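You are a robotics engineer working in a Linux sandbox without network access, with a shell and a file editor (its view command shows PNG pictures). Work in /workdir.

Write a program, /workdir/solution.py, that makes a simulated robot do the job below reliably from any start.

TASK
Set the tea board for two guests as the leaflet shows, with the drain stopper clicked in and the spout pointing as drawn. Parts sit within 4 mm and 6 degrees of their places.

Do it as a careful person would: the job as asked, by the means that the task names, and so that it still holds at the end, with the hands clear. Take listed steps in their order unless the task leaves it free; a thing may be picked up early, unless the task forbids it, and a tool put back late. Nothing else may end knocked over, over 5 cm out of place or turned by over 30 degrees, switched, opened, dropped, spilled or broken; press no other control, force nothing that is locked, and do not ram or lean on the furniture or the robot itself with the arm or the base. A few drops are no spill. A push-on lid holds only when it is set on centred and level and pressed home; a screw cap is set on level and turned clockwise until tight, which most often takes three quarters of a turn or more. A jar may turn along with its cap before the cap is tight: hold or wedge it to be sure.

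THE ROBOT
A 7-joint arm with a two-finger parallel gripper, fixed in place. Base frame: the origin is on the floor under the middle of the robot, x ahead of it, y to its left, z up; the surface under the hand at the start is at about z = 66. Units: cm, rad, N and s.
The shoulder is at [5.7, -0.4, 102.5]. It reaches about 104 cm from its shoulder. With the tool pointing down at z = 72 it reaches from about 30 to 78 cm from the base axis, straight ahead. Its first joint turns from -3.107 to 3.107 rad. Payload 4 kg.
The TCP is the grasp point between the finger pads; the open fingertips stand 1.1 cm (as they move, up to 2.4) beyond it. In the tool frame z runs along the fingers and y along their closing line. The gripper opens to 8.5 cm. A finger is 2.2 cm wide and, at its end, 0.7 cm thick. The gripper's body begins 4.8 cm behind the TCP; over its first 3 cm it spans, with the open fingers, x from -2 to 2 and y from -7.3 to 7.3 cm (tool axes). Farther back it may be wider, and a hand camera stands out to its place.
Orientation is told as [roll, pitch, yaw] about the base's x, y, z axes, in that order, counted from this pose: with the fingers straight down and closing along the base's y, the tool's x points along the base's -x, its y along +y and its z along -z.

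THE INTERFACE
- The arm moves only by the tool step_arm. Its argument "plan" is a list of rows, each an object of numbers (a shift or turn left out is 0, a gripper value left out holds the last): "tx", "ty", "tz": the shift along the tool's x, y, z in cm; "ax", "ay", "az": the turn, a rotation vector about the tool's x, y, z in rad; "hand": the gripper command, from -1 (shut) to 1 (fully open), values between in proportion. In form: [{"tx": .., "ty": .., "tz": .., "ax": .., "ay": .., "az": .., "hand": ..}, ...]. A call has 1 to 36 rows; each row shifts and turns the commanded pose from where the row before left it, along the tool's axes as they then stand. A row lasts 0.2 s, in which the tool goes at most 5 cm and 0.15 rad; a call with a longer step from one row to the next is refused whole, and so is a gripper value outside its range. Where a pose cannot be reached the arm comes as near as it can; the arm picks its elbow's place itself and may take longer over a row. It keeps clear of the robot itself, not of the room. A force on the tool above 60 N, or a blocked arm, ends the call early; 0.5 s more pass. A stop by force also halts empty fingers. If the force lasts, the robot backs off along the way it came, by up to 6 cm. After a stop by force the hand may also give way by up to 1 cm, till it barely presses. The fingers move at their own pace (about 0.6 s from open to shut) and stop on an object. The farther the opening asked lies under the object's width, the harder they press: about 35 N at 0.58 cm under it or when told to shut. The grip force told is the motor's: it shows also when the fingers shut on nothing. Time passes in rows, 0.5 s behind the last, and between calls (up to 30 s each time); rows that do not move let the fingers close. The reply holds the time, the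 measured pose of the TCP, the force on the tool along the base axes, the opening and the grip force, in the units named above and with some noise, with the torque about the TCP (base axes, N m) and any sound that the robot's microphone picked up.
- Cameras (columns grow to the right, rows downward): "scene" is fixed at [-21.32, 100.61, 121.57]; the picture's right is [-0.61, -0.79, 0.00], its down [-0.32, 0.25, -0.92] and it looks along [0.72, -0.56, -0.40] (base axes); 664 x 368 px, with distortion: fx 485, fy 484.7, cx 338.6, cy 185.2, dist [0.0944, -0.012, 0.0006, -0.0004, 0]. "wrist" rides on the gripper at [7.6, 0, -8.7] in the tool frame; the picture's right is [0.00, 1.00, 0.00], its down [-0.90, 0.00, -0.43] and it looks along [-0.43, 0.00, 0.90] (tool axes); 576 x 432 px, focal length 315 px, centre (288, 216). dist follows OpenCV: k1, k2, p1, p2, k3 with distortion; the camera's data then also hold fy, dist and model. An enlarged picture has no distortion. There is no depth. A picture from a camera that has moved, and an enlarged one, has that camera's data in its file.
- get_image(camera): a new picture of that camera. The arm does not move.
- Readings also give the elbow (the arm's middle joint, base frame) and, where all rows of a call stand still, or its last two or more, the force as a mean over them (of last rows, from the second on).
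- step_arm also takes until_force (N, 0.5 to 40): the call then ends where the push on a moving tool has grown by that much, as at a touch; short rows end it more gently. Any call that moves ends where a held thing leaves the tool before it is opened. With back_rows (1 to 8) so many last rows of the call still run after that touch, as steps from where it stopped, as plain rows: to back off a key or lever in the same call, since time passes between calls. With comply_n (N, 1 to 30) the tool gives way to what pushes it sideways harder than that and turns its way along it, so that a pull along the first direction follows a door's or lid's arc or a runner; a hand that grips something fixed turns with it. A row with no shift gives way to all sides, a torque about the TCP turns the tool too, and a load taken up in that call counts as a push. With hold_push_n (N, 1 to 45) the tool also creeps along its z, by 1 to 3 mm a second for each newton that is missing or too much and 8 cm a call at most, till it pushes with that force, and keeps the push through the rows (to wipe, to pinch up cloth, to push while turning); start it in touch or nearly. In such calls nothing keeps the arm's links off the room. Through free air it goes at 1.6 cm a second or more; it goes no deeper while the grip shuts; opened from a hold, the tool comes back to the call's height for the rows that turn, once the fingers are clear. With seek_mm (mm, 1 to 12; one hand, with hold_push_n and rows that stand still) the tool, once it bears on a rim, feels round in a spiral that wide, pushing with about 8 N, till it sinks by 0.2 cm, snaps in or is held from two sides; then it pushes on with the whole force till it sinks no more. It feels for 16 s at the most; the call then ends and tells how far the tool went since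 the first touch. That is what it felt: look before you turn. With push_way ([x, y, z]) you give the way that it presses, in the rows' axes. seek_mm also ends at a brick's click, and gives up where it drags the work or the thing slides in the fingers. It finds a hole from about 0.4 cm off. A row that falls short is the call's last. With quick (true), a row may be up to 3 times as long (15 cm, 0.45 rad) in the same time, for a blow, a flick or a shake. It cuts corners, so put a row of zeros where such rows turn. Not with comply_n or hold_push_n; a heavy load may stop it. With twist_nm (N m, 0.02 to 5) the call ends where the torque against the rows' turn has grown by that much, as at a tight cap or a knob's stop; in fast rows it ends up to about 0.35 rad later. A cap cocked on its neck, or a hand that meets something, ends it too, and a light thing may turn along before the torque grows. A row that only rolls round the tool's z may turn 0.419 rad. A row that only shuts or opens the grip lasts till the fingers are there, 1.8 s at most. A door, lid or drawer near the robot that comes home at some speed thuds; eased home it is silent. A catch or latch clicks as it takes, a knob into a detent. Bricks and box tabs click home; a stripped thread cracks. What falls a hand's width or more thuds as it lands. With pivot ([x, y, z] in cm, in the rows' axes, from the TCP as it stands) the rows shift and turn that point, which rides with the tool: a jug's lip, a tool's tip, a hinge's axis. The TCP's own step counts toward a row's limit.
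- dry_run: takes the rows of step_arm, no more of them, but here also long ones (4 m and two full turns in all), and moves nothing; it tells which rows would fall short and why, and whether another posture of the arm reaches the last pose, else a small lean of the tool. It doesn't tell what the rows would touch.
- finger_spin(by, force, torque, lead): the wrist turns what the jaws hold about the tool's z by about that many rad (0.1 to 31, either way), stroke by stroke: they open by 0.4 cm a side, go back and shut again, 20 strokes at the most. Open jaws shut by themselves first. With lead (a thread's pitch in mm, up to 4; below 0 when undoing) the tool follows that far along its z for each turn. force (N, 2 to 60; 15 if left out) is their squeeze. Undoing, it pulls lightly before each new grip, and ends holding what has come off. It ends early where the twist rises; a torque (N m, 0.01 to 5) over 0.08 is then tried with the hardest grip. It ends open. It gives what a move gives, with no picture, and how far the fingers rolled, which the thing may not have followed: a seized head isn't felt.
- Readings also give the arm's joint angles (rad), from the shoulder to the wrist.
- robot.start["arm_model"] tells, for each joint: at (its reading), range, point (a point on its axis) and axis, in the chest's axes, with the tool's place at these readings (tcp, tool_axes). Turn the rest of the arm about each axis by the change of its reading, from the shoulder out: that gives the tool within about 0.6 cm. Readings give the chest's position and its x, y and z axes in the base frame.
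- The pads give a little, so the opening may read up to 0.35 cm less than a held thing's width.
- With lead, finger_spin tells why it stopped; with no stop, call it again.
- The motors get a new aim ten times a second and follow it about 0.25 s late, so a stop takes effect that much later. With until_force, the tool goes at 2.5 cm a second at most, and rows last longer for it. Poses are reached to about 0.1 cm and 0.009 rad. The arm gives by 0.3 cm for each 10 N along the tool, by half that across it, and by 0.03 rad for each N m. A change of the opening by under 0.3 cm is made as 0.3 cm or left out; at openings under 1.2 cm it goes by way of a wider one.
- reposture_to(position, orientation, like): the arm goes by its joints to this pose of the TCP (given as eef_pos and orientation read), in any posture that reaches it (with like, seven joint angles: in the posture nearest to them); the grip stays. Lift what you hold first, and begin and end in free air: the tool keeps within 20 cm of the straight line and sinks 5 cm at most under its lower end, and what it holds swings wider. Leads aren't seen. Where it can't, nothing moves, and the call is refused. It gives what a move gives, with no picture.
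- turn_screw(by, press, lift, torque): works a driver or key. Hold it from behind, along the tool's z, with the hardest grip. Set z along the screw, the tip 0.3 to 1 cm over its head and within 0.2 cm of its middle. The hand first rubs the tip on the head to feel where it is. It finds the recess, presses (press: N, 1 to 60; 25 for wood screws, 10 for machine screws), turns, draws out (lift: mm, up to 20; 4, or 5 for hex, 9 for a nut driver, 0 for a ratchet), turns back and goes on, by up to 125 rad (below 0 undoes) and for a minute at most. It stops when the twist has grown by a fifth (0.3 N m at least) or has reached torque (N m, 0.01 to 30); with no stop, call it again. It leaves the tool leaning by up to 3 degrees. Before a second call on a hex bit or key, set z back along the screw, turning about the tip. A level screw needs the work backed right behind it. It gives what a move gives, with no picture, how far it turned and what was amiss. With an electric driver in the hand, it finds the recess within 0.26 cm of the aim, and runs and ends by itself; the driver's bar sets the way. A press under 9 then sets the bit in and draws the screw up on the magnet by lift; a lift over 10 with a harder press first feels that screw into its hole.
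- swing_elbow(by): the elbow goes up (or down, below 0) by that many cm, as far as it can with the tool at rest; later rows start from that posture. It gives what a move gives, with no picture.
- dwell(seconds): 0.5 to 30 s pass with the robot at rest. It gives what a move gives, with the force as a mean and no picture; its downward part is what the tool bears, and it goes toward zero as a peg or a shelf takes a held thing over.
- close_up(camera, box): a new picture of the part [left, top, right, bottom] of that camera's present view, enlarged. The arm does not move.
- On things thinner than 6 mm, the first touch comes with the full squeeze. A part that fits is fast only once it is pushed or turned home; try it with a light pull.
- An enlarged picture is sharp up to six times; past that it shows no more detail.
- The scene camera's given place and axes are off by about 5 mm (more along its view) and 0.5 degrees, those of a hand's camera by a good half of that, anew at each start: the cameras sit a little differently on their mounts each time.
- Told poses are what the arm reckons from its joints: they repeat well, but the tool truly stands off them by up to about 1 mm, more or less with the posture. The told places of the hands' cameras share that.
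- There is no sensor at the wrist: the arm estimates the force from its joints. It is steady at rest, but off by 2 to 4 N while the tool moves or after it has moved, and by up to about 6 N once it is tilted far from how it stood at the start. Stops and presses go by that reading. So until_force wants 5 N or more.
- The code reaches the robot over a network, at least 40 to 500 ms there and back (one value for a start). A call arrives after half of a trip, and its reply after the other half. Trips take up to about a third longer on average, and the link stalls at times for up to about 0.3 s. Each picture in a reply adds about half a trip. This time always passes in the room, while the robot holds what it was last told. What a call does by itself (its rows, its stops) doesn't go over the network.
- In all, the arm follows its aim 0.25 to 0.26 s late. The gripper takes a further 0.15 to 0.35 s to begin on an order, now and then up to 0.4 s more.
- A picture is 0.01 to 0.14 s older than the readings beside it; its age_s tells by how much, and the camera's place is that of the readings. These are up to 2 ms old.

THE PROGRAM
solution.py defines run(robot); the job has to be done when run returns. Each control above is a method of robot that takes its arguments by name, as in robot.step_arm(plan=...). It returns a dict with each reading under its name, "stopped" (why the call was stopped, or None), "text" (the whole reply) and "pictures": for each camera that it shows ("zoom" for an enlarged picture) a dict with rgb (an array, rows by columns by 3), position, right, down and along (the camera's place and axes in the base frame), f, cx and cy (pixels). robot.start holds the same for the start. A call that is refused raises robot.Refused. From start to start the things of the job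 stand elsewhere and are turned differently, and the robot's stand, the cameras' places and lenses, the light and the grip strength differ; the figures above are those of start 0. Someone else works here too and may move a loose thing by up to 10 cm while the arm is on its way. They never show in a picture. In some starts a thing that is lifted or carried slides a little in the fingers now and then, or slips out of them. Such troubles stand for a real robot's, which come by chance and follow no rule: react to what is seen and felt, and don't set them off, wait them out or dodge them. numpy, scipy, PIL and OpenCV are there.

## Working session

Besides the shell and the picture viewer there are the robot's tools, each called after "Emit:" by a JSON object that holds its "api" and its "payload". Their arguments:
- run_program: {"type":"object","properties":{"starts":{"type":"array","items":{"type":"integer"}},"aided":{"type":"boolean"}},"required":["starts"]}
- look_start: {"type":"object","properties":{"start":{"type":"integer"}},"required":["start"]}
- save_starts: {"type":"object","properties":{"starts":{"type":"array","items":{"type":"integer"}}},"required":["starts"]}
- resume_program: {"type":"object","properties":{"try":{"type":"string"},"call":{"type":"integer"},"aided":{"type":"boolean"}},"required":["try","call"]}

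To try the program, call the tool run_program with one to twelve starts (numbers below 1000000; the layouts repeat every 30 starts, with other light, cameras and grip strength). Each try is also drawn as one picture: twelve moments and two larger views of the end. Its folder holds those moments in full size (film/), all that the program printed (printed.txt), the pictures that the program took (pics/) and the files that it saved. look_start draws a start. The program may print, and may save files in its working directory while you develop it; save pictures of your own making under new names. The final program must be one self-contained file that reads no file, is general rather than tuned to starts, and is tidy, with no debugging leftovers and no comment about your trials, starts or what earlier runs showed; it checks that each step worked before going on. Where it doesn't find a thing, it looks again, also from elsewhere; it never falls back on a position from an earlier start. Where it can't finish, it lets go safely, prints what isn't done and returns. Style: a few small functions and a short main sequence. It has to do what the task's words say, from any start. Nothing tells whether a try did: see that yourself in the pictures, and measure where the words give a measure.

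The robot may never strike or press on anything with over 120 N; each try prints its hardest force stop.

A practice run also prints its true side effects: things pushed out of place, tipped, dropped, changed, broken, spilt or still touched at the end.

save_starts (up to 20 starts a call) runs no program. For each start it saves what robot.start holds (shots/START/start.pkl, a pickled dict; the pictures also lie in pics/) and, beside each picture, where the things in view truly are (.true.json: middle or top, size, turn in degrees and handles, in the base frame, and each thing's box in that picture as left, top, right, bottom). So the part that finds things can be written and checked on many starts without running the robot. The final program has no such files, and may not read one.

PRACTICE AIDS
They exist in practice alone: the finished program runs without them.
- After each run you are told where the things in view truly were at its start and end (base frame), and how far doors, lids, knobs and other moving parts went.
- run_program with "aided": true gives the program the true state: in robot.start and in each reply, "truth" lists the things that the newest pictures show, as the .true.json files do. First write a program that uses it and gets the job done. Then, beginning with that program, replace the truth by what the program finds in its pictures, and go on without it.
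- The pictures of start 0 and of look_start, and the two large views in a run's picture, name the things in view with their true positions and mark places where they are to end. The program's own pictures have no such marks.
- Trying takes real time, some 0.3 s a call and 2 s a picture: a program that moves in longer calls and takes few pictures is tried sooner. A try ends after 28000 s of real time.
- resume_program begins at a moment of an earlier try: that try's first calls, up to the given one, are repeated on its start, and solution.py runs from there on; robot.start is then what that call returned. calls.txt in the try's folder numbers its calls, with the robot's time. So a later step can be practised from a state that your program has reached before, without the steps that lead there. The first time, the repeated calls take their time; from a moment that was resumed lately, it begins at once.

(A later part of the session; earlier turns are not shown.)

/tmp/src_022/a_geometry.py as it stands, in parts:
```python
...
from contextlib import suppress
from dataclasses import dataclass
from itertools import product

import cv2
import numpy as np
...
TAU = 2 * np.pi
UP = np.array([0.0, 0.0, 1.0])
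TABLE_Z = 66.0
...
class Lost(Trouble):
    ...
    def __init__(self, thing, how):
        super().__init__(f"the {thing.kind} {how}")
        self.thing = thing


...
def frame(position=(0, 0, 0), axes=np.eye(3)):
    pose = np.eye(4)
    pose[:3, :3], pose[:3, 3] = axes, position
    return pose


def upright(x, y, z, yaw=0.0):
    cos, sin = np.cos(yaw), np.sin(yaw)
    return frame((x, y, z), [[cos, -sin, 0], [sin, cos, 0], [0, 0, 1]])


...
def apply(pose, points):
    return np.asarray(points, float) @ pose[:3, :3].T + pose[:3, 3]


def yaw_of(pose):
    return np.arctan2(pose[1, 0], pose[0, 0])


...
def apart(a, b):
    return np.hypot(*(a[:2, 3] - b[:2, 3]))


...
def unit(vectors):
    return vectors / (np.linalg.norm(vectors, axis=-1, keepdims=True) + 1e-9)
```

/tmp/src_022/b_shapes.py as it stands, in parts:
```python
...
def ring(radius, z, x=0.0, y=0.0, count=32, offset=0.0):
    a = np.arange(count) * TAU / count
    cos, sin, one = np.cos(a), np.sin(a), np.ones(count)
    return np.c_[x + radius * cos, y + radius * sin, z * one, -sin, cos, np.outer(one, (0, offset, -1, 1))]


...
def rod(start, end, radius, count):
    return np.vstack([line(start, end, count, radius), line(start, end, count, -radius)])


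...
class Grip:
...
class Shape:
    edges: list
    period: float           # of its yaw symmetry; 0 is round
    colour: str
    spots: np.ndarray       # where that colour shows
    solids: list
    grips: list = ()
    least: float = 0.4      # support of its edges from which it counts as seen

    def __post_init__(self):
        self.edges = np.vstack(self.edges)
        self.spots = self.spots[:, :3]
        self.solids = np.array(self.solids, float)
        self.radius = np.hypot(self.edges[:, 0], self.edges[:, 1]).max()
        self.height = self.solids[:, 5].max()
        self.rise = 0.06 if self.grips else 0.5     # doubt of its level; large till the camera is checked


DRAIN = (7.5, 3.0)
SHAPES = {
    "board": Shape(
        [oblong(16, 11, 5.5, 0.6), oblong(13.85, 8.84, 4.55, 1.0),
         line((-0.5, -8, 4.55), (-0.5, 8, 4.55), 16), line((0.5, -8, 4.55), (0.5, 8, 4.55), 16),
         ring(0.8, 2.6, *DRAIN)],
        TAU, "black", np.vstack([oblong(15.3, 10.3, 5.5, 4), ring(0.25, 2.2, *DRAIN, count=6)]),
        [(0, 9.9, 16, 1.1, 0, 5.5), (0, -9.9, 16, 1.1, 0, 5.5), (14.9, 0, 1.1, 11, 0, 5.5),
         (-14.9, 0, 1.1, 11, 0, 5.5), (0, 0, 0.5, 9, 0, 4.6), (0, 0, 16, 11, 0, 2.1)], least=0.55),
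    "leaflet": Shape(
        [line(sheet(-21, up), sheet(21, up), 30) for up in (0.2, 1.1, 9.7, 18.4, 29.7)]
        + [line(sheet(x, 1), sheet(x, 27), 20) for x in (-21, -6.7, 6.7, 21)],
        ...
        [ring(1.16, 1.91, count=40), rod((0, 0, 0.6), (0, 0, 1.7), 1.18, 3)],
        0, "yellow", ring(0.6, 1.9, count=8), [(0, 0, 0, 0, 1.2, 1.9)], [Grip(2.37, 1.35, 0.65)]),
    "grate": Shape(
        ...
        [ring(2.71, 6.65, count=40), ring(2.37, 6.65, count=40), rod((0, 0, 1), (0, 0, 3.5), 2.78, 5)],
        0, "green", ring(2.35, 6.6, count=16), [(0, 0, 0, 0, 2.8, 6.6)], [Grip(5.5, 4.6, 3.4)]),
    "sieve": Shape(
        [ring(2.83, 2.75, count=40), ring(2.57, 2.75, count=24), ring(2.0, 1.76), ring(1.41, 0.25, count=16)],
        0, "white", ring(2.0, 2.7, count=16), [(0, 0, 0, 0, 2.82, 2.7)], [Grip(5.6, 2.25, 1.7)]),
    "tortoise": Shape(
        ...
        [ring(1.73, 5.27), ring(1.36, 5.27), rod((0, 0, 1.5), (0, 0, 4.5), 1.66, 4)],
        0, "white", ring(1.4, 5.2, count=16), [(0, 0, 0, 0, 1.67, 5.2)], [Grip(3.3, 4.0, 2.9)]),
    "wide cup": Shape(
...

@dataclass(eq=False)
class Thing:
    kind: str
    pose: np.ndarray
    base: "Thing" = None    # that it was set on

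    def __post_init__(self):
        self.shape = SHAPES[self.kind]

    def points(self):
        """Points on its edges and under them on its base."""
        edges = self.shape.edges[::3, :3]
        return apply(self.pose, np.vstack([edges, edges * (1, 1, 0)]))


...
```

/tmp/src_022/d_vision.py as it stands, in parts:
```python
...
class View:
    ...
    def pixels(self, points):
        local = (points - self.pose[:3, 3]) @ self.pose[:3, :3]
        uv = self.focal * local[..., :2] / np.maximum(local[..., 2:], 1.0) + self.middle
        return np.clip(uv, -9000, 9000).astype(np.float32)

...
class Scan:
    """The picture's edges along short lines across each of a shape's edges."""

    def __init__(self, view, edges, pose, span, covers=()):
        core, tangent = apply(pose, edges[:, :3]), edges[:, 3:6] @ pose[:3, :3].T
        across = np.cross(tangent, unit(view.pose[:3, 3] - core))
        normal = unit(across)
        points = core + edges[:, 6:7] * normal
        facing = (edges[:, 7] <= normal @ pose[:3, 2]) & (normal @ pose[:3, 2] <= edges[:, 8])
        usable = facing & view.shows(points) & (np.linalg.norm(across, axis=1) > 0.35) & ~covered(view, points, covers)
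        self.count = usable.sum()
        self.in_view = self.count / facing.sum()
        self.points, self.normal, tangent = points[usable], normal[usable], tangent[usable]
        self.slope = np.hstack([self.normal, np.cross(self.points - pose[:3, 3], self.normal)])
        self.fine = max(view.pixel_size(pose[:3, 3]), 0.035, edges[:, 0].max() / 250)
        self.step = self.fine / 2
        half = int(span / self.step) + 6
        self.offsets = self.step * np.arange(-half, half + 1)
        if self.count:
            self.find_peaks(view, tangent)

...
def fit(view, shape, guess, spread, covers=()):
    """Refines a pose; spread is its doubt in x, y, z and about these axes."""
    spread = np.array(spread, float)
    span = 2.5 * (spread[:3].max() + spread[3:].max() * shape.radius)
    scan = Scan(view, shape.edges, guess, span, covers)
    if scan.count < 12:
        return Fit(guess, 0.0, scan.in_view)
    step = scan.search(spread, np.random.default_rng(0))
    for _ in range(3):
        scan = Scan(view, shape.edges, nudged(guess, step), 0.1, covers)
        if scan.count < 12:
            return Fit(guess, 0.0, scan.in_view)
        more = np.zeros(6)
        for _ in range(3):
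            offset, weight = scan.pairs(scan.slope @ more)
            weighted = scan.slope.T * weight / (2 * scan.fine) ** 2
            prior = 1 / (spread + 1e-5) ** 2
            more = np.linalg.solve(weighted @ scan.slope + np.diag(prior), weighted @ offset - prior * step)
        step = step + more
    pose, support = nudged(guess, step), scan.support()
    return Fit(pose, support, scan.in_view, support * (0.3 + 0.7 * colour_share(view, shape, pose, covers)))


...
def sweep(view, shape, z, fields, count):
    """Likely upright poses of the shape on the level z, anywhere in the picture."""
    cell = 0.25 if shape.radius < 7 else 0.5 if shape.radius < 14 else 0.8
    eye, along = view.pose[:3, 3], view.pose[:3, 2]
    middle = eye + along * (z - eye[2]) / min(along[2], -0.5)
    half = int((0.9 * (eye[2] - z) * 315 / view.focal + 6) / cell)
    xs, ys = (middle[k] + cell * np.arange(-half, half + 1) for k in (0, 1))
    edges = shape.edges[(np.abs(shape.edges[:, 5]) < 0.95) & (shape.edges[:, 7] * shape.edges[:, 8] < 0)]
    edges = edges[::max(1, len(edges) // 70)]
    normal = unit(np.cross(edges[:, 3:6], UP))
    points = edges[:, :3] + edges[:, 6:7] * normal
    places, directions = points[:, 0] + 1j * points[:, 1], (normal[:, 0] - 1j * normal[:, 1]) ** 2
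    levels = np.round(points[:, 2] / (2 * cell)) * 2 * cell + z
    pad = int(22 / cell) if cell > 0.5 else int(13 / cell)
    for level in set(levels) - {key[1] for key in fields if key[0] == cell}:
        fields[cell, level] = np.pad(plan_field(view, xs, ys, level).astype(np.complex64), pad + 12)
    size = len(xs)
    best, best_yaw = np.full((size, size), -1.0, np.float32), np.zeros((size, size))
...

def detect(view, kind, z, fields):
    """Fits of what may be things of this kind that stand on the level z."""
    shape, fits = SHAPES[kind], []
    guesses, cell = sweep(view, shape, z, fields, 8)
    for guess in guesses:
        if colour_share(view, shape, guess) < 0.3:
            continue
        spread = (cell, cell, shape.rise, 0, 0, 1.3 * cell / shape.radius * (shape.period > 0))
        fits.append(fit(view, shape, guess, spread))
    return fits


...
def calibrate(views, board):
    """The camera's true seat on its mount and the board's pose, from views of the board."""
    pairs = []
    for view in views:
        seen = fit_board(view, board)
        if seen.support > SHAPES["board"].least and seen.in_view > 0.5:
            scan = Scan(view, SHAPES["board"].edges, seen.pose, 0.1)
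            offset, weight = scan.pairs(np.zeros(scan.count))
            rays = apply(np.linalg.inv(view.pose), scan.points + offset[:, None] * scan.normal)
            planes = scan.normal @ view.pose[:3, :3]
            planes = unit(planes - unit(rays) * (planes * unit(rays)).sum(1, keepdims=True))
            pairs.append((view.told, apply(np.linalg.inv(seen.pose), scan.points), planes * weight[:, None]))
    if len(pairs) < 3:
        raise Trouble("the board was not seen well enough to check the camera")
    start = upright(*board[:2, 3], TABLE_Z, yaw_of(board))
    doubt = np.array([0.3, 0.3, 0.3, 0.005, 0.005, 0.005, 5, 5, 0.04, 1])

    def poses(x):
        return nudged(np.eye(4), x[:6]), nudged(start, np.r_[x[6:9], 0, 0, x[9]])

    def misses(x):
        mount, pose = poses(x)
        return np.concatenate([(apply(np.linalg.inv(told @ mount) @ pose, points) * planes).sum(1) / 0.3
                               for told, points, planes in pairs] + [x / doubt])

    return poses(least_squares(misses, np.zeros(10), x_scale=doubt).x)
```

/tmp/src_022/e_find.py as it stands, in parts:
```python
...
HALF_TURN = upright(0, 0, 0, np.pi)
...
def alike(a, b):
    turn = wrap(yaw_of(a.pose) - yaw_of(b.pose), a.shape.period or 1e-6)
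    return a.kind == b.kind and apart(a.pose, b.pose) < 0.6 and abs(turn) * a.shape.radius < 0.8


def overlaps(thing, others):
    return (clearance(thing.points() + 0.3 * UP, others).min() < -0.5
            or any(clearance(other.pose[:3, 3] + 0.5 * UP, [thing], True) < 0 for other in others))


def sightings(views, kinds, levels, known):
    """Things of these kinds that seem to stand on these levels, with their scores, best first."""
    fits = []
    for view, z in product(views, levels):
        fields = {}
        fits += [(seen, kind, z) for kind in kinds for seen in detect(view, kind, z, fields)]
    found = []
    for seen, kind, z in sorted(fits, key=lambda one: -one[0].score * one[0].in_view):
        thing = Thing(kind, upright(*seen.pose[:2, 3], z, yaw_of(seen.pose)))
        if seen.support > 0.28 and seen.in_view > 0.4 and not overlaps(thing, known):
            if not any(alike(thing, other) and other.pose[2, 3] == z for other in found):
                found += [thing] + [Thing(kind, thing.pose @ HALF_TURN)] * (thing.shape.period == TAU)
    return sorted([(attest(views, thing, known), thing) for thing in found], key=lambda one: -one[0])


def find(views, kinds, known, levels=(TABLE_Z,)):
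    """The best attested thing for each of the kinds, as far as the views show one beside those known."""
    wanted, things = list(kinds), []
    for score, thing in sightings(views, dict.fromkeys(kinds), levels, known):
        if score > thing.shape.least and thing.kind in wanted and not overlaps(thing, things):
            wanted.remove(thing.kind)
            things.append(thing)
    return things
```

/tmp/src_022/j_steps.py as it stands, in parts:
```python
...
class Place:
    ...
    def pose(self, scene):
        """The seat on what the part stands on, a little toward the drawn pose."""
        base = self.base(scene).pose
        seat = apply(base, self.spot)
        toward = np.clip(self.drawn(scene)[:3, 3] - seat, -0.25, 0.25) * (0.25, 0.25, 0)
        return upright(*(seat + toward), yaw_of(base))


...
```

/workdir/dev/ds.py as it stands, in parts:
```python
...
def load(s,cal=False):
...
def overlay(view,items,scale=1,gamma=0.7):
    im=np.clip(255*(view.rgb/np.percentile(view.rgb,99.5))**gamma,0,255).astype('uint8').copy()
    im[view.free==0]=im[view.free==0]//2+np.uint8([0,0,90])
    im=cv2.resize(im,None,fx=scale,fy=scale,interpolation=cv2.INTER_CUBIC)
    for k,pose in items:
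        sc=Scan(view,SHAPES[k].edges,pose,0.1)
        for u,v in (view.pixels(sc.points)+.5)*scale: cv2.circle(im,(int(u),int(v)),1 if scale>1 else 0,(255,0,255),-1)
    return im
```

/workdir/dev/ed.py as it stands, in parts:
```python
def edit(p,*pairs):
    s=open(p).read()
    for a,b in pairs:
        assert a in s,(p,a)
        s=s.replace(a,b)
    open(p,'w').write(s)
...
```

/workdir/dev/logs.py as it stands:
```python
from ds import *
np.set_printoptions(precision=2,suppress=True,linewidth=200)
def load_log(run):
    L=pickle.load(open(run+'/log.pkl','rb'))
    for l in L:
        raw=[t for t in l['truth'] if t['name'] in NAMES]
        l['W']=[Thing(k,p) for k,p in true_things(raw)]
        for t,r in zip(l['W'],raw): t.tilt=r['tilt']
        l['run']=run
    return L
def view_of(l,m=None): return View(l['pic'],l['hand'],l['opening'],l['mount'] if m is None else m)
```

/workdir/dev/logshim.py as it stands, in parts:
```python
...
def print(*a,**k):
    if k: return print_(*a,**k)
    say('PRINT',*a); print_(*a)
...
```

View /workdir/m1.png

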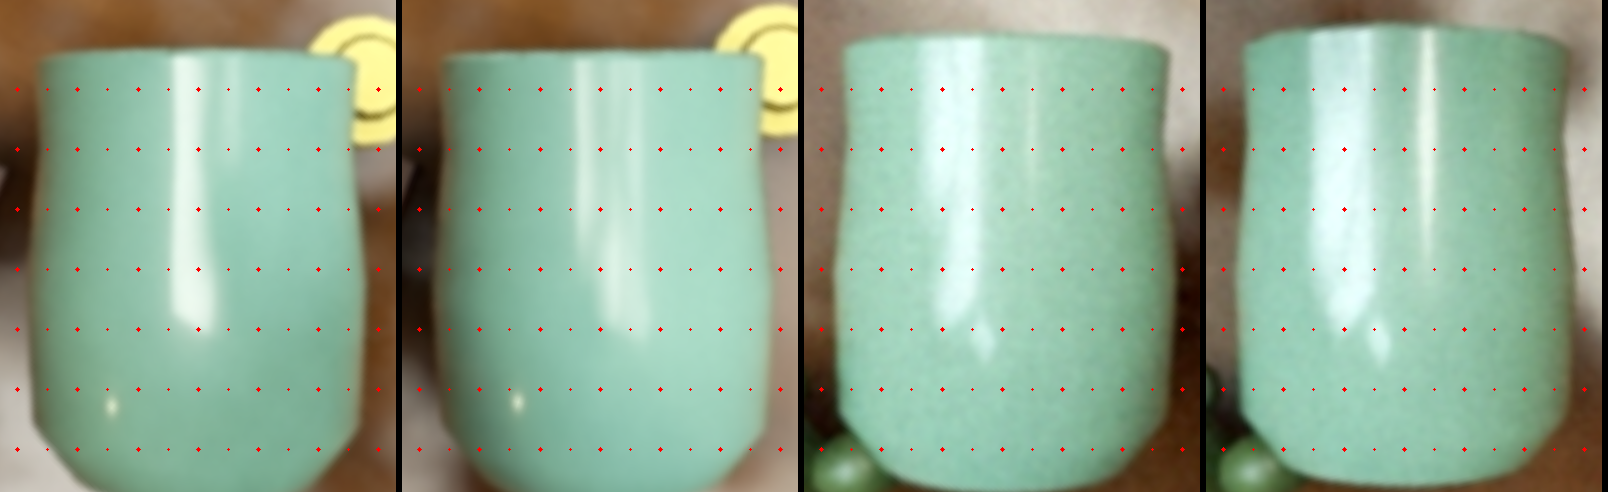

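View /workdir/m.png

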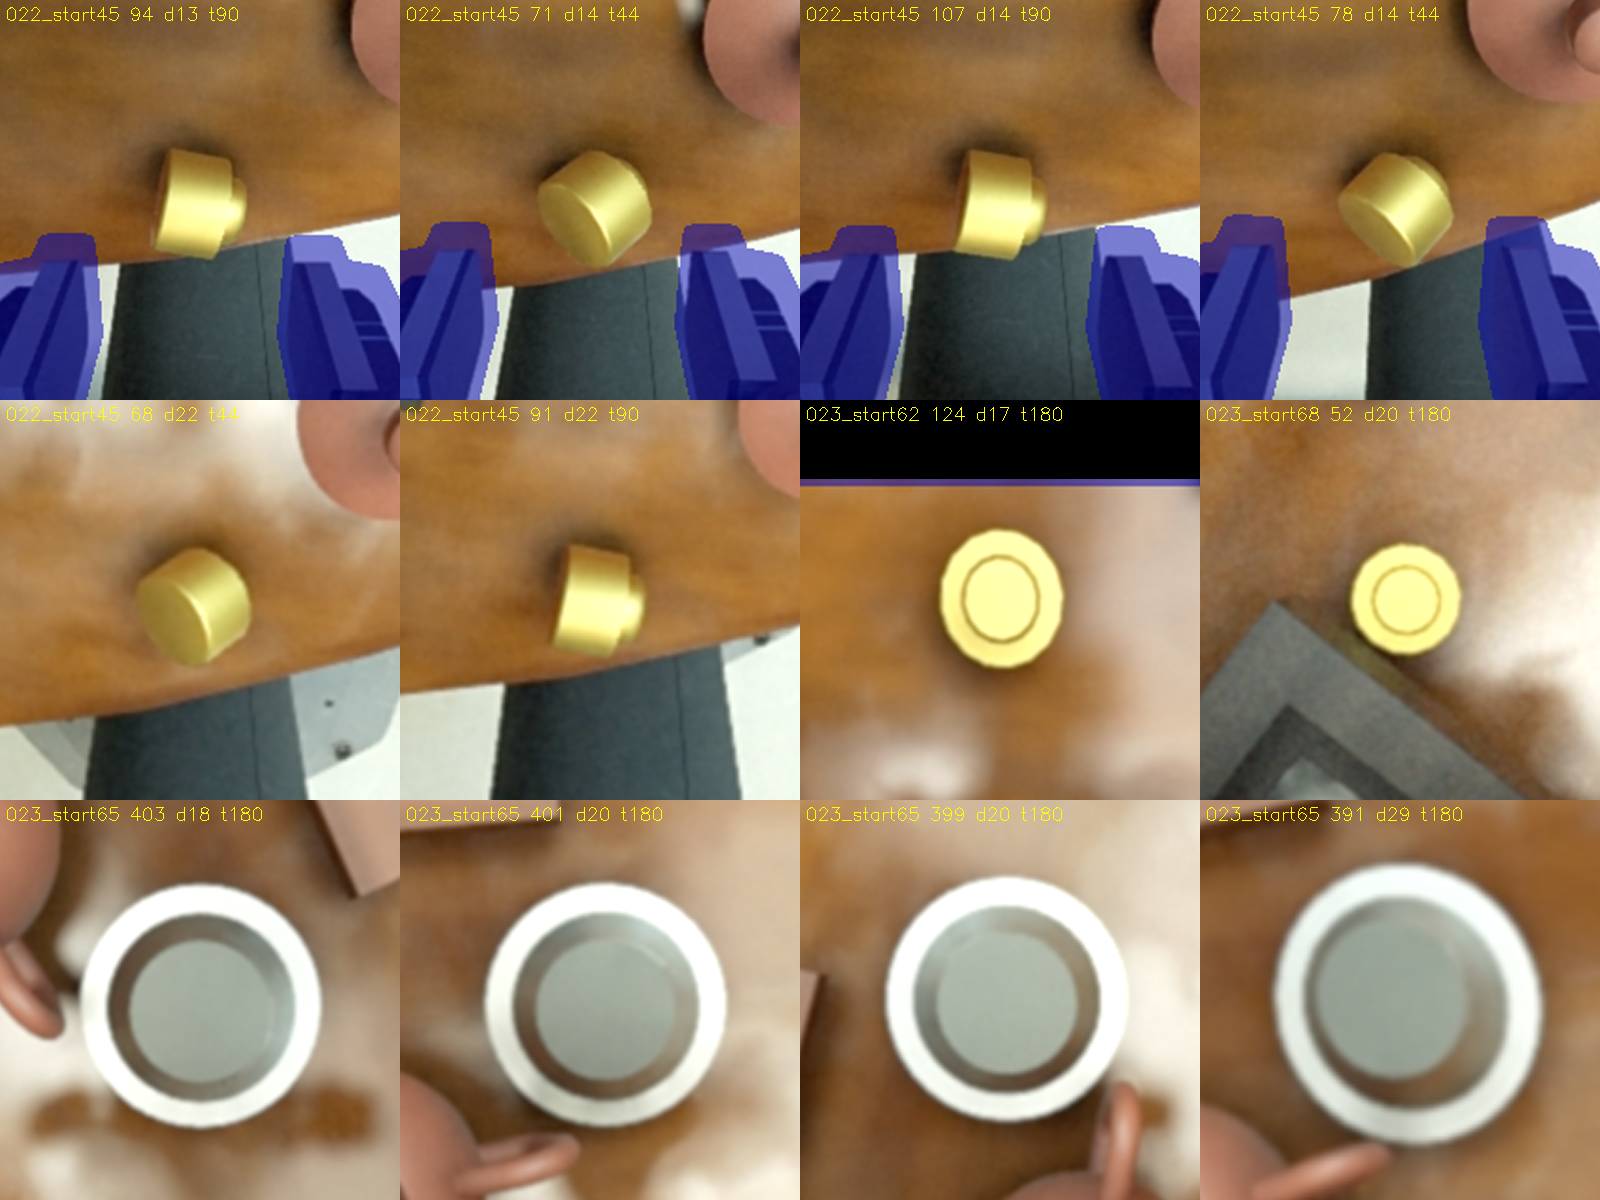

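```bash
cd /workdir && export OMP_NUM_THREADS=1; python3 - <<'EOF'
import pickle,glob,collections,json,numpy as np
C=collections.Counter(); ex={}
for r in sorted(glob.glob('runs/02[02]*/log.pkl')):
    L=pickle.load(open(r,'rb')); names={}
    for l in L[:12]:
        for t in l['truth']: names[t['name']]=t
    for n,t in names.items(): C[n]+=1; ex[n]=t
print(C)
EOF
cat dev/t_find.py; cat dev/t_held.py; cat dev/faultshim.py
```

```text
Counter({'draining tea board': 20, 'bamboo grate': 20, 'twin coaster': 20, 'tall aroma cup': 20, 'wide tasting cup': 20, 'clay teapot': 20, 'clay teapot lid': 20, 'sharing pitcher': 20, 'leaf sieve': 20, 'clay tortoise': 20, 'drain stopper': 20, 'leaflet': 20})
from logs import *
from multiprocessing import Pool
PARTS=[k for k in SHAPES if k not in('board','leaflet')]
def job(s):
    cv2.setNumThreads(1)
    L=load_log(s); s=s[5:].replace('_start',':'); t0=time.time(); out=[]
    n0=[i for i,l in enumerate(L) if l['mount'][0,3]!=0][0]
    W=list({(t.kind,round(t.pose[0,3]),round(t.pose[1,3])):t for l in L[:n0] for t in l['W']}.values()); big=[t for t in W if t.kind in('board','leaflet')]
    far=[view_of(l) for l in L[:n0-11]]; near=[view_of(l,L[n0]['mount']) for l in L[n0-11:n0]]
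    for views,kinds,cov in ((far,['board','leaflet'],[]),(near,PARTS,big)):
        for sc,t in sightings(views,kinds,[66.],cov):
            m=min([w for w in W if w.kind==t.kind],key=lambda w:apart(w.pose,t.pose)); e=apart(m.pose,t.pose); dy=abs(wrap(yaw_of(t.pose)-yaw_of(m.pose),t.shape.period or 1e-6))
            tag='T' if e<(0.7 if t.kind!='leaflet' else 2) and dy<0.2 else 'flip' if e<0.7 and dy>2.9 else 'ov' if overlaps(t,W) else 'F'
            out.append((s,t.kind,tag,round(float(sc),2),round(float(e),2),round(float(dy),2),W.index(m),min(W,key=lambda w:apart(w.pose,t.pose)).kind))
    pass
    for i,w in enumerate(W):
        if not any(o[2]=='T' and o[6]==i for o in out): out.append((s,w.kind,'MISS',0,0,0,i,''))
    return out
if __name__=='__main__':
    R=sum(Pool(2).map(job,sorted(sum((glob.glob(a) for a in sys.argv[1:]),[]))),[])
    pickle.dump(R,open('/tmp/R.pkl','wb'))
    for k in SHAPES:
        T={}
        for r in R:
            if r[1]==k and r[2]=='T': T.setdefault((r[0],r[6]),r)
        print(k,'T',sorted(r[3] for r in T.values())[:6],'err',max(r[4] for r in T.values()),max(r[5] for r in T.values()),'miss',[r[0] for r in R if r[1]==k and r[2]=='MISS'])
        for tag in('flip','ov','F'):
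            F=sorted([r for r in R if r[1]==k and r[2]==tag],key=lambda r:-r[3])[:4]
            if tag=='flip': F=sorted([(round(T[r[0],r[6]][3]-r[3],2),r[0]) for r in R if r[1]==k and r[2]==tag and (r[0],r[6]) in T])[:5]; 
            else: F=[(r[3],r[0],r[7]) for r in F]
            if F: print('     ',tag,F)
# overlays of held parts at their true pose
from logs import *
ims=[]; kinds=sys.argv[1].split(',')
for k in kinds:
  for run in sys.argv[2:]:
    L=load_log(run)
    for l in L:
        if l['held']==k and l['tag']=='line_up':
            v=view_of(l); t=min([t for t in l['W'] if t.kind==k],key=lambda t:apart(t.pose,l['hand']))
            f=fit(v,t.shape,t.pose,(.1,.1,.03,0,0,.02))
            s=min(3,250/(v.focal*(t.shape.radius+.6)/np.linalg.norm(t.pose[:3,3]-v.pose[:3,3])))
            im=overlay(v,[(k,f.pose)],s)
            c=(v.pixels(apply(t.pose,[(0,0,t.shape.height/2)]))[0]*s).astype(int); 
            im=cv2.copyMakeBorder(im,400,400,400,400,0); r=270
            ims.append(im[c[1]+400-r:c[1]+400+r,c[0]+400-r:c[0]+400+r]); break
n=len(sys.argv)-2
cv2.imwrite('m.png',np.vstack([np.hstack(ims[i:i+n]) for i in range(0,len(ims),n)])[...,::-1])

# development only: sets some parts wrong at first, to exercise the repairs
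_lp=leaflet_places; RIGHT={}
def leaflet_places():
    P=_lp()
    for i,d in ((3,(0.7,0,0)),(5,(-0.3,0.6,0)),(9,(0.7,0,0))):
        RIGHT[P[i]]=P[i].spot; P[i].spot=tuple(np.add(P[i].spot,d))
    return P
_lo=look_over
def look_over(scene,places):
    for p,s in RIGHT.items(): p.spot=s
    _lo(scene,places)
```

View /workdir/start0/pics/000_scene.png

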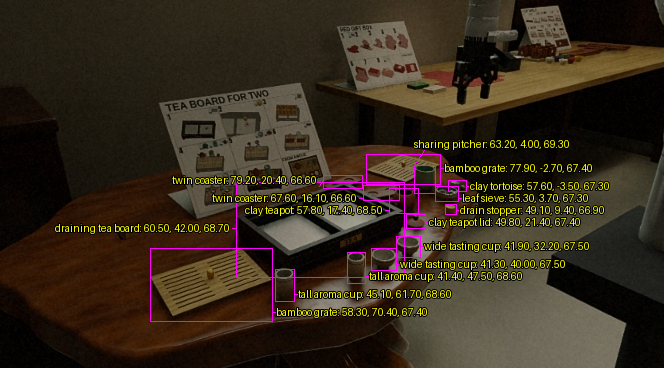

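```bash
cd /workdir && cat > /tmp/e1.py <<'EOF'
import sys; sys.path.insert(0,'dev')
from ed import *
edit('src/a_geometry.py',
("from dataclasses import dataclass\nfrom itertools import product\n","from dataclasses import dataclass\nfrom functools import lru_cache\nfrom itertools import combinations_with_replacement, product\n"))
edit('src/b_shapes.py',
('''    least: float = 0.4      # support of its edges from which it counts as seen

    def __post_init__(self):
        self.edges = np.vstack(self.edges)
        self.spots = self.spots[:, :3]
        self.solids = np.array(self.solids, float)
        self.radius = np.hypot(self.edges[:, 0], self.edges[:, 1]).max()
        self.height = self.solids[:, 5].max()
        self.rise = 0.06 if self.grips else 0.5     # doubt of its level; large till the camera is checked
''','''    least: float = 0.4      # support of its edges from which it counts as seen
    profile: list = ()      # radii and heights of the outside of a turned part that can fall over
    leans: tuple = ()       # at which it then comes to rest
    rest: np.ndarray = None     # for a fallen part: the pose of its standing shape

    def __post_init__(self):
        self.edges = np.vstack(self.edges)
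        self.spots = self.spots[:, :3]
        self.solids = np.array(self.solids, float)
        self.radius = np.hypot(self.edges[:, 0], self.edges[:, 1]).max()
        self.height = self.solids[:, 5].max()
        self.rise = 0.06 if self.grips else 0.5     # doubt of its level; large till the camera is checked

    def hides(self, points, ways):
        """Which of its points a fallen part hides from an eye that is this way from them."""
        if self.rest is None:
            return np.zeros(len(points), bool)
        rays = points[:, None] + np.arange(0.1, 6, 0.15)[:, None] * ways[..., None, :]
        x, y, z = np.moveaxis(apply(np.linalg.inv(self.rest), rays), -1, 0)
        radii, heights = np.transpose(self.profile)
        return (np.hypot(x, y) < np.interp(z, heights, radii, 0, 0) - 0.08).any(1)
'''),
('''ring(0.6, 1.9, count=8), [(0, 0, 0, 0, 1.2, 1.9)], [Grip(2.37, 1.35, 0.65)]),''',
 '''ring(0.6, 1.9, count=8), [(0, 0, 0, 0, 1.2, 1.9)], [Grip(2.37, 1.35, 0.65)],
        profile=[(0.72, 0), (0.72, 0.5), (1.18, 0.5), (1.18, 1.91)], leans=(0.77, np.pi / 2, np.pi)),'''),
('''[(0, 0, 0, 0, 2.8, 6.6)], [Grip(5.5, 4.6, 3.4)]),''',
 '''[(0, 0, 0, 0, 2.8, 6.6)], [Grip(5.5, 4.6, 3.4)],
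        profile=[(2.1, 0), (2.75, 0.65), (2.8, 3.0), (2.63, 5.2), (2.71, 6.65)], leans=(1.46, np.pi)),'''),
('''[(0, 0, 0, 0, 2.82, 2.7)], [Grip(5.6, 2.25, 1.7)]),''',
 '''[(0, 0, 0, 0, 2.82, 2.7)], [Grip(5.6, 2.25, 1.7)],
        profile=[(1.55, 0), (2.15, 1.6), (2.83, 1.6), (2.83, 2.75)], leans=(0.88, np.pi / 2, np.pi)),'''),
('''[(0, 0, 0, 0, 1.67, 5.2)], [Grip(3.3, 4.0, 2.9)]),''',
 '''[(0, 0, 0, 0, 1.67, 5.2)], [Grip(3.3, 4.0, 2.9)],
        profile=[(1.25, 0), (1.25, 0.62), (1.66, 1.15), (1.72, 5.27)], leans=(1.55,)),'''),
('''@dataclass(eq=False)
class Thing:
    kind: str
    pose: np.ndarray
    base: "Thing" = None    # that it was set on

    def __post_init__(self):
        self.shape = SHAPES[self.kind]
''','''@lru_cache(None)
def fallen(kind, lean):
    """The shape of a turned part that has fallen toward +y and rests at this lean."""
    shape, axes = SHAPES[kind], Rotation.from_euler("x", -lean).as_matrix()
    radii, heights = np.transpose(shape.profile)
    rings = [ring(radius, z, count=24) for radius, z in shape.profile
             if z in heights[[0, -1]] or (heights == z).sum() > 1]
    flanks = [rod((0, 0, z - 0.1), (0, 0, z + 0.1), np.interp(z, heights, radii), 1)
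              for z in np.arange(0.2, heights[-1] - 0.1, 0.07 * heights[-1])]
    hull = np.vstack([ring(*corner)[:, :3] for corner in shape.profile]) @ axes.T
    (width, length, height), low = np.ptp(hull, axis=0), hull.min(0)
    rest, edges = frame((0, -low[1] - length / 2, -low[2]), axes), np.vstack(rings + flanks)
    _, y, z = apply(rest, UP * shape.grips[0].height)
    grip = Grip(shape.grips[0].width, max(z, 1.0), max(z - 1.1, 0.25), np.pi / 2, 0.97, y)
    solid = (0, 0, 0, 0, width / 2, height) if lean == np.pi else (0, 0, width / 2, length / 2, 0, height)
    return Shape([np.c_[apply(rest, edges[:, :3]), edges[:, 3:6] @ axes.T, edges[:, 6:]]],
                 0 if lean == np.pi else TAU, shape.colour, apply(rest, ring(width / 4, heights[-1] / 2)[:, :3]),
                 [solid], [grip], 0.45, shape.profile, rest=rest)


@dataclass(eq=False)
class Thing:
    kind: str
    pose: np.ndarray
    lean: float = 0.0       # at which it lies, if it has fallen over
    base: "Thing" = None    # that it was set on

    @property
    def shape(self):
        return fallen(self.kind, self.lean) if self.lean else SHAPES[self.kind]
'''))
edit('src/d_vision.py',
('''    def __init__(self, view, edges, pose, span, covers=()):
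        core, tangent = apply(pose, edges[:, :3]), edges[:, 3:6] @ pose[:3, :3].T
        across = np.cross(tangent, unit(view.pose[:3, 3] - core))
''','''    def __init__(self, view, shape, pose, span, covers=()):
        edges = shape.edges
        core, tangent = apply(pose, edges[:, :3]), edges[:, 3:6] @ pose[:3, :3].T
        to_eye = unit(view.pose[:3, 3] - core)
        across = np.cross(tangent, to_eye)
'''),
('''        usable = facing &''','''        facing &= ~shape.hides(apply(np.linalg.inv(pose), points), to_eye @ pose[:3, :3])
        usable = facing &'''),
("Scan(view, shape.edges, guess","Scan(view, shape, guess"),
("Scan(view, shape.edges, nudged","Scan(view, shape, nudged"),
('Scan(view, SHAPES["board"].edges, seen','Scan(view, SHAPES["board"], seen'),
('''    edges = edges[::max(1, len(edges) // 70)]
''','''    edges = edges[(edges[:, 6] != 0) | ~shape.hides(edges[:, :3], UP)]
    edges = edges[::max(1, len(edges) // 70)]
'''),
('''def detect(view, kind, z, fields):
    """Fits of what may be things of this kind that stand on the level z."""
    shape, fits = SHAPES[kind], []
    guesses, cell = sweep(view, shape, z, fields, 8)
''','''def detect(view, shape, z, fields):
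    """Fits of what may be things of this shape that rest on the level z."""
    guesses, cell = sweep(view, shape, z, fields, 8)
    fits = []
'''))
edit('src/e_find.py',
('''    return a.kind == b.kind and apart''','''    return a.shape is b.shape and apart'''),
('''def sightings(views, kinds, levels, known):
    """Things of these kinds that seem to stand on these levels, with their scores, best first."""
    fits = []
    for view, z in product(views, levels):
        fields = {}
        fits += [(seen, kind, z) for kind in kinds for seen in detect(view, kind, z, fields)]
    found = []
    for seen, kind, z in sorted(fits, key=lambda one: -one[0].score * one[0].in_view):
        thing = Thing(kind, upright(*seen.pose[:2, 3], z, yaw_of(seen.pose)))
        if seen.support > 0.28 and seen.in_view > 0.4 and not overlaps(thing, known):
            if not any(alike(thing, other) and other.pose[2, 3] == z for other in found):
                found += [thing] + [Thing(kind, thing.pose @ HALF_TURN)] * (thing.shape.period == TAU)
''','''def sightings(views, samples, levels, known):
    """Things like the samples that seem to rest on these levels, with their scores, best first."""
    fits = []
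    for view, z in product(views, levels):
        fields = {}
        fits += [(seen, sample, z) for sample in samples for seen in detect(view, sample.shape, z, fields)]
    found = []
    for seen, sample, z in sorted(fits, key=lambda one: -one[0].score * one[0].in_view):
        thing = replace(sample, pose=upright(*seen.pose[:2, 3], z, yaw_of(seen.pose)))
        if seen.support > 0.28 and seen.in_view > 0.4 and not overlaps(thing, known):
            if not any(alike(thing, other) and other.pose[2, 3] == z for other in found):
                found += [thing] + [replace(thing, pose=thing.pose @ HALF_TURN)] * (thing.shape.period == TAU)
'''),
('''def find(views, kinds, known, levels=(TABLE_Z,)):
    """The best attested thing for each of the kinds, as far as the views show one beside those known."""
    wanted, things = list(kinds), []
    for score, thing in sightings(views, dict.fromkeys(kinds), levels, known):
''','''def find(views, kinds, known, levels=(TABLE_Z,), leans=(0.0,)):
    """The best attested thing for each of the kinds, as far as the views show one beside those known."""
    wanted, things = list(kinds), []
    samples = [Thing(kind, None, lean) for kind in dict.fromkeys(kinds) for lean in leans]
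    for score, thing in sightings(views, samples, levels, known):
'''))
edit('src/a_geometry.py',("import dataclass\n","import dataclass, replace\n"))
edit('dev/ds.py',("sc=Scan(view,SHAPES[k].edges,pose,0.1)","sc=Scan(view,SHAPES[k] if isinstance(k,str) else k,pose,0.1)"))
edit('dev/t_find.py',("sightings(views,kinds,[66.],cov)","sightings(views,[Thing(k,None) for k in kinds],[66.],cov)"))
EOF
python3 /tmp/e1.py && cat > dev/t_fallen.py <<'EOF'
# which shape wins on the logged views of fallen parts
from logs import *
from multiprocessing import Pool
CASES=[('022_start42','tall cup',(347,349,351)),('022_start45','stopper',None),('022_start49','pitcher',None)]
def groups(run):
    L=load_log('runs/'+run); out=[]
    for i in range(len(L)-2):
        g=L[i:i+3]
        if g[2]['n']-g[0]['n']>6 or any(l['held'] or l['tag']!='look_from' for l in g): continue
        if np.abs(g[0]['hand'][:3,:3]-g[2]['hand'][:3,:3]).max()>.02 or np.linalg.norm(g[0]['hand'][:3,3]-g[2]['hand'][:3,3])<10: continue
        v=view_of(g[1]); 
        for w in g[1]['W']:
            if w.tilt>20 and w.pose[2,3]>60 and np.linalg.norm(v.pixels(w.pose[None,:3,3])[0]-(288,190))<130: out.append((run,i,w.kind,w.tilt,round(w.pose[0,3]),round(w.pose[1,3])))
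    seen={}
    for o in out: seen.setdefault(o[2:],[]).append(o)
    return [o for os in seen.values() for o in os[:2]]
def job(c):
    cv2.setNumThreads(1)
    run,i,k,tilt,x,y=c; L=load_log('runs/'+run); g=L[i:i+3]; V=[view_of(l) for l in g]
    W=list({(t.kind,round(t.pose[0,3]),round(t.pose[1,3])):t for l in g for t in l['W']}.values())
    me=min([w for w in W if w.kind==k],key=lambda w:np.hypot(w.pose[0,3]-x,w.pose[1,3]-y))
    known=[w for w in W if w.tilt<20]; t0=time.time()
    levels=[66.]+([68.15,71.5] if run=='022_start42' else [])
    S=sightings(V,[Thing(k,None,l) for l in (0.,*SHAPES[k].leans)],levels,known)
    S=[(s,t) for s,t in S if not any(w is not me and w.kind==k and apart(w.pose,t.pose)<3 for w in W)]
    s='%s %s t%d h%d %.1fs: '%(run[4:],k,tilt,V[1].pose[2,3]-66,time.time()-t0)+' | '.join('%.2f L%d d%.1f y%d z%d'%(s,np.degrees(t.lean),apart(t.pose,me.pose),np.degrees(yaw_of(t.pose)),t.pose[2,3]) for s,t in S[:4])
    im=None
    if S:
        t=S[0][1]; v=V[1]; sc=min(8,110/(v.focal*t.shape.radius/np.linalg.norm(v.pose[:3,3]-t.pose[:3,3]))); im=overlay(v,[(t.shape,t.pose)],sc); u=(v.pixels(apply(t.pose,[(0,0,1.5)]))[0]*sc).astype(int)
        im=cv2.copyMakeBorder(im,400,400,400,400,0)[u[1]+400-150:u[1]+400+150,u[0]+400-150:u[0]+400+150].copy()
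    return s,im
if __name__=='__main__':
    C=sum((groups(r) for r in sys.argv[1:]),[]); ims=[]
    for s,im in Pool(2).map(job,C):
        print(s)
        if im is not None and im.shape[:2]==(300,300): ims.append(im)
    while len(ims)%6: ims.append(0*ims[0])
    cv2.imwrite('m.png',np.vstack([np.hstack(ims[i:i+6]) for i in range(0,len(ims),6)])[...,::-1])
EOF
export OMP_NUM_THREADS=1; nproc; time python3 dev/t_fallen.py 022_start42 022_start45 022_start49 023_start62 023_start63 023_start65 023_start68
```

```text
1
start42 tall cup t88 h32 5.6s: 0.44 L88 d19.9 y76 z71 | 0.36 L88 d21.2 y2 z71 | 0.36 L88 d19.5 y-176 z71 | 0.35 L88 d19.5 y2 z71
start42 tall cup t88 h32 7.6s: 0.46 L88 d41.5 y89 z71 | 0.43 L88 d19.9 y76 z71 | 0.37 L88 d41.5 y-92 z71 | 0.36 L88 d21.2 y2 z71
start45 stopper t44 h31 2.5s: 0.82 L44 d0.2 y20 z66 | 0.62 L44 d0.1 y-151 z66 | 0.61 L44 d0.1 y-98 z66 | 0.54 L44 d0.2 y88 z66
start45 stopper t44 h23 2.4s: 0.83 L44 d0.2 y21 z66 | 0.52 L44 d0.1 y-153 z66 | 0.43 L0 d0.1 y0 z66 | 0.42 L0 d0.4 y0 z66
start45 stopper t90 h31 2.5s: 0.82 L90 d0.1 y-3 z66 | 0.68 L0 d0.1 y0 z66 | 0.61 L90 d0.4 y178 z66 | 0.60 L44 d0.2 y-8 z66
start45 stopper t90 h31 2.0s: 0.80 L90 d0.1 y-2 z66 | 0.65 L0 d0.1 y0 z66 | 0.65 L90 d0.4 y177 z66 | 0.61 L90 d0.3 y82 z66
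start49 pitcher t83 h33 3.5s: 0.81 L83 d0.1 y179 z66 | 0.56 L83 d0.0 y-1 z66 | 0.43 L83 d1.0 y-2 z66 | 0.40 L83 d1.3 y178 z66
start49 pitcher t83 h34 4.1s: 0.82 L83 d0.1 y179 z66 | 0.57 L83 d0.0 y-1 z66 | 0.31 L0 d1.5 y0 z66 | 0.29 L180 d1.3 y0 z66
start62 stopper t180 h32 2.4s: 0.75 L0 d0.1 y0 z66 | 0.73 L180 d0.1 y0 z66 | 0.70 L44 d0.2 y155 z66 | 0.70 L44 d0.1 y-24 z66
start62 tall cup t89 h32 2.5s: 0.80 L88 d0.1 y-161 z66 | 0.52 L88 d0.0 y18 z66 | 0.32 L88 d37.1 y-113 z66 | 0.29 L88 d36.9 y65 z66
start62 tall cup t89 h31 2.2s: 0.78 L88 d0.1 y-162 z66 | 0.52 L88 d0.0 y18 z66 | 0.27 L0 d1.0 y0 z66 | 0.27 L88 d11.3 y6 z66
start62 tall cup t89 h31 2.3s: 0.84 L88 d0.0 y82 z66 | 0.56 L88 d0.1 y-96 z66 | 0.18 L88 d4.2 y113 z66 | 0.18 L0 d1.3 y0 z66
start62 tall cup t89 h32 2.7s: 0.83 L88 d0.1 y82 z66 | 0.49 L88 d0.0 y-96 z66 | 0.38 L88 d31.8 y-119 z66 | 0.38 L88 d31.8 y60 z66
start62 pitcher t83 h31 2.4s: 0.73 L83 d0.1 y-71 z66 | 0.53 L83 d0.2 y109 z66 | 0.20 L0 d0.4 y0 z66 | 0.19 L180 d0.8 y0 z66
start62 pitcher t83 h32 2.5s: 0.72 L83 d0.1 y-71 z66 | 0.55 L83 d0.2 y108 z66 | 0.22 L0 d0.3 y0 z66 | 0.21 L180 d0.9 y0 z66
start62 stopper t180 h31 2.2s: 0.66 L0 d0.0 y0 z66 | 0.61 L180 d0.1 y0 z66 | 0.58 L90 d0.1 y61 z66 | 0.55 L44 d0.2 y-158 z66
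start62 stopper t180 h32 2.2s: 0.65 L0 d0.0 y0 z66 | 0.61 L180 d0.1 y0 z66 | 0.56 L44 d0.0 y27 z66 | 0.51 L90 d0.2 y26 z66
start63 tall cup t89 h31 2.7s: 0.74 L88 d0.1 y-157 z66 | 0.57 L88 d0.2 y21 z66 | 0.30 L0 d0.3 y0 z66 | 0.29 L88 d15.3 y90 z66
start63 tall cup t89 h31 2.8s: 0.76 L88 d0.1 y-157 z66 | 0.51 L88 d0.1 y22 z66 | 0.32 L88 d15.2 y86 z66 | 0.31 L88 d15.4 y-94 z66
start63 tall cup t89 h32 2.4s: 0.75 L88 d0.1 y-146 z66 | 0.55 L88 d0.1 y32 z66 | 0.34 L88 d15.5 y88 z66 | 0.32 L88 d15.7 y-91 z66
start63 tall cup t89 h31 3.0s: 0.75 L88 d0.1 y-145 z66 | 0.54 L88 d0.1 y32 z66 | 0.32 L88 d15.7 y-92 z66 | 0.31 L88 d15.5 y87 z66
start63 tall cup t89 h32 2.7s: 0.82 L88 d0.1 y28 z66 | 0.54 L88 d0.0 y-151 z66 | 0.34 L88 d9.8 y88 z66 | 0.32 L88 d9.9 y-91 z66
start63 tall cup t89 h31 3.0s: 0.82 L88 d0.1 y29 z66 | 0.54 L88 d0.0 y-151 z66 | 0.32 L88 d10.0 y-92 z66 | 0.31 L88 d9.8 y87 z66
start65 tall cup t89 h32 2.7s: 0.79 L88 d0.2 y24 z66 | 0.55 L88 d0.2 y-154 z66 | 0.47 L88 d37.0 y168 z66 | 0.44 L88 d37.0 y-9 z66
start65 pitcher t168 h32 3.1s: 0.48 L180 d0.9 y0 z66 | 0.40 L0 d0.6 y0 z66 | 0.19 L180 d1.3 y0 z66 | 0.14 L0 d20.6 y0 z66
start65 sieve t180 h32 4.3s: 0.78 L180 d0.1 y0 z66 | 0.43 L50 d0.5 y-161 z66 | 0.43 L50 d0.3 y-41 z66 | 0.42 L50 d0.4 y-66 z66
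start68 stopper t180 h32 2.2s: 0.71 L0 d0.2 y0 z66 | 0.69 L44 d0.1 y-170 z66 | 0.68 L44 d0.1 y155 z66 | 0.65 L180 d0.2 y0 z66
start68 stopper t180 h45 2.9s: 0.68 L44 d0.1 y168 z66 | 0.64 L0 d0.2 y0 z66 | 0.64 L180 d0.1 y0 z66 | 0.64 L90 d0.1 y169 z66
start68 tall cup t89 h32 2.4s: 0.84 L88 d0.1 y50 z66 | 0.57 L88 d0.1 y-129 z66 | 0.27 L88 d17.5 y-91 z66 | 0.23 L0 d27.7 y0 z66
start68 tall cup t89 h45 3.2s: 0.84 L88 d0.1 y51 z66 | 0.61 L88 d0.2 y-129 z66 | 0.34 L0 d43.0 y0 z66 | 0.28 L0 d1.1 y0 z66
start68 pitcher t85 h32 3.7s: 0.67 L83 d0.2 y137 z66 | 0.60 L83 d0.3 y137 z66 | 0.47 L83 d0.3 y-44 z66 | 0.41 L83 d0.7 y-43 z66
start68 pitcher t85 h32 3.6s: 0.63 L83 d0.2 y137 z66 | 0.58 L83 d0.4 y137 z66 | 0.50 L83 d0.2 y-41 z66 | 0.44 L83 d0.5 y-39 z66
start68 tall cup t89 h32 2.9s: 0.84 L88 d0.1 y128 z66 | 0.59 L88 d0.2 y-51 z66 | 0.50 L88 d40.9 y174 z66 | 0.44 L88 d40.9 y-5 z66
start68 tall cup t89 h32 2.7s: 0.82 L88 d0.1 y128 z66 | 0.59 L88 d0.2 y-50 z66 | 0.25 L88 d4.8 y3 z66 | 0.24 L0 d27.6 y0 z66
real	1m0.887s
user	1m44.228s
sys	0m5.635s
```

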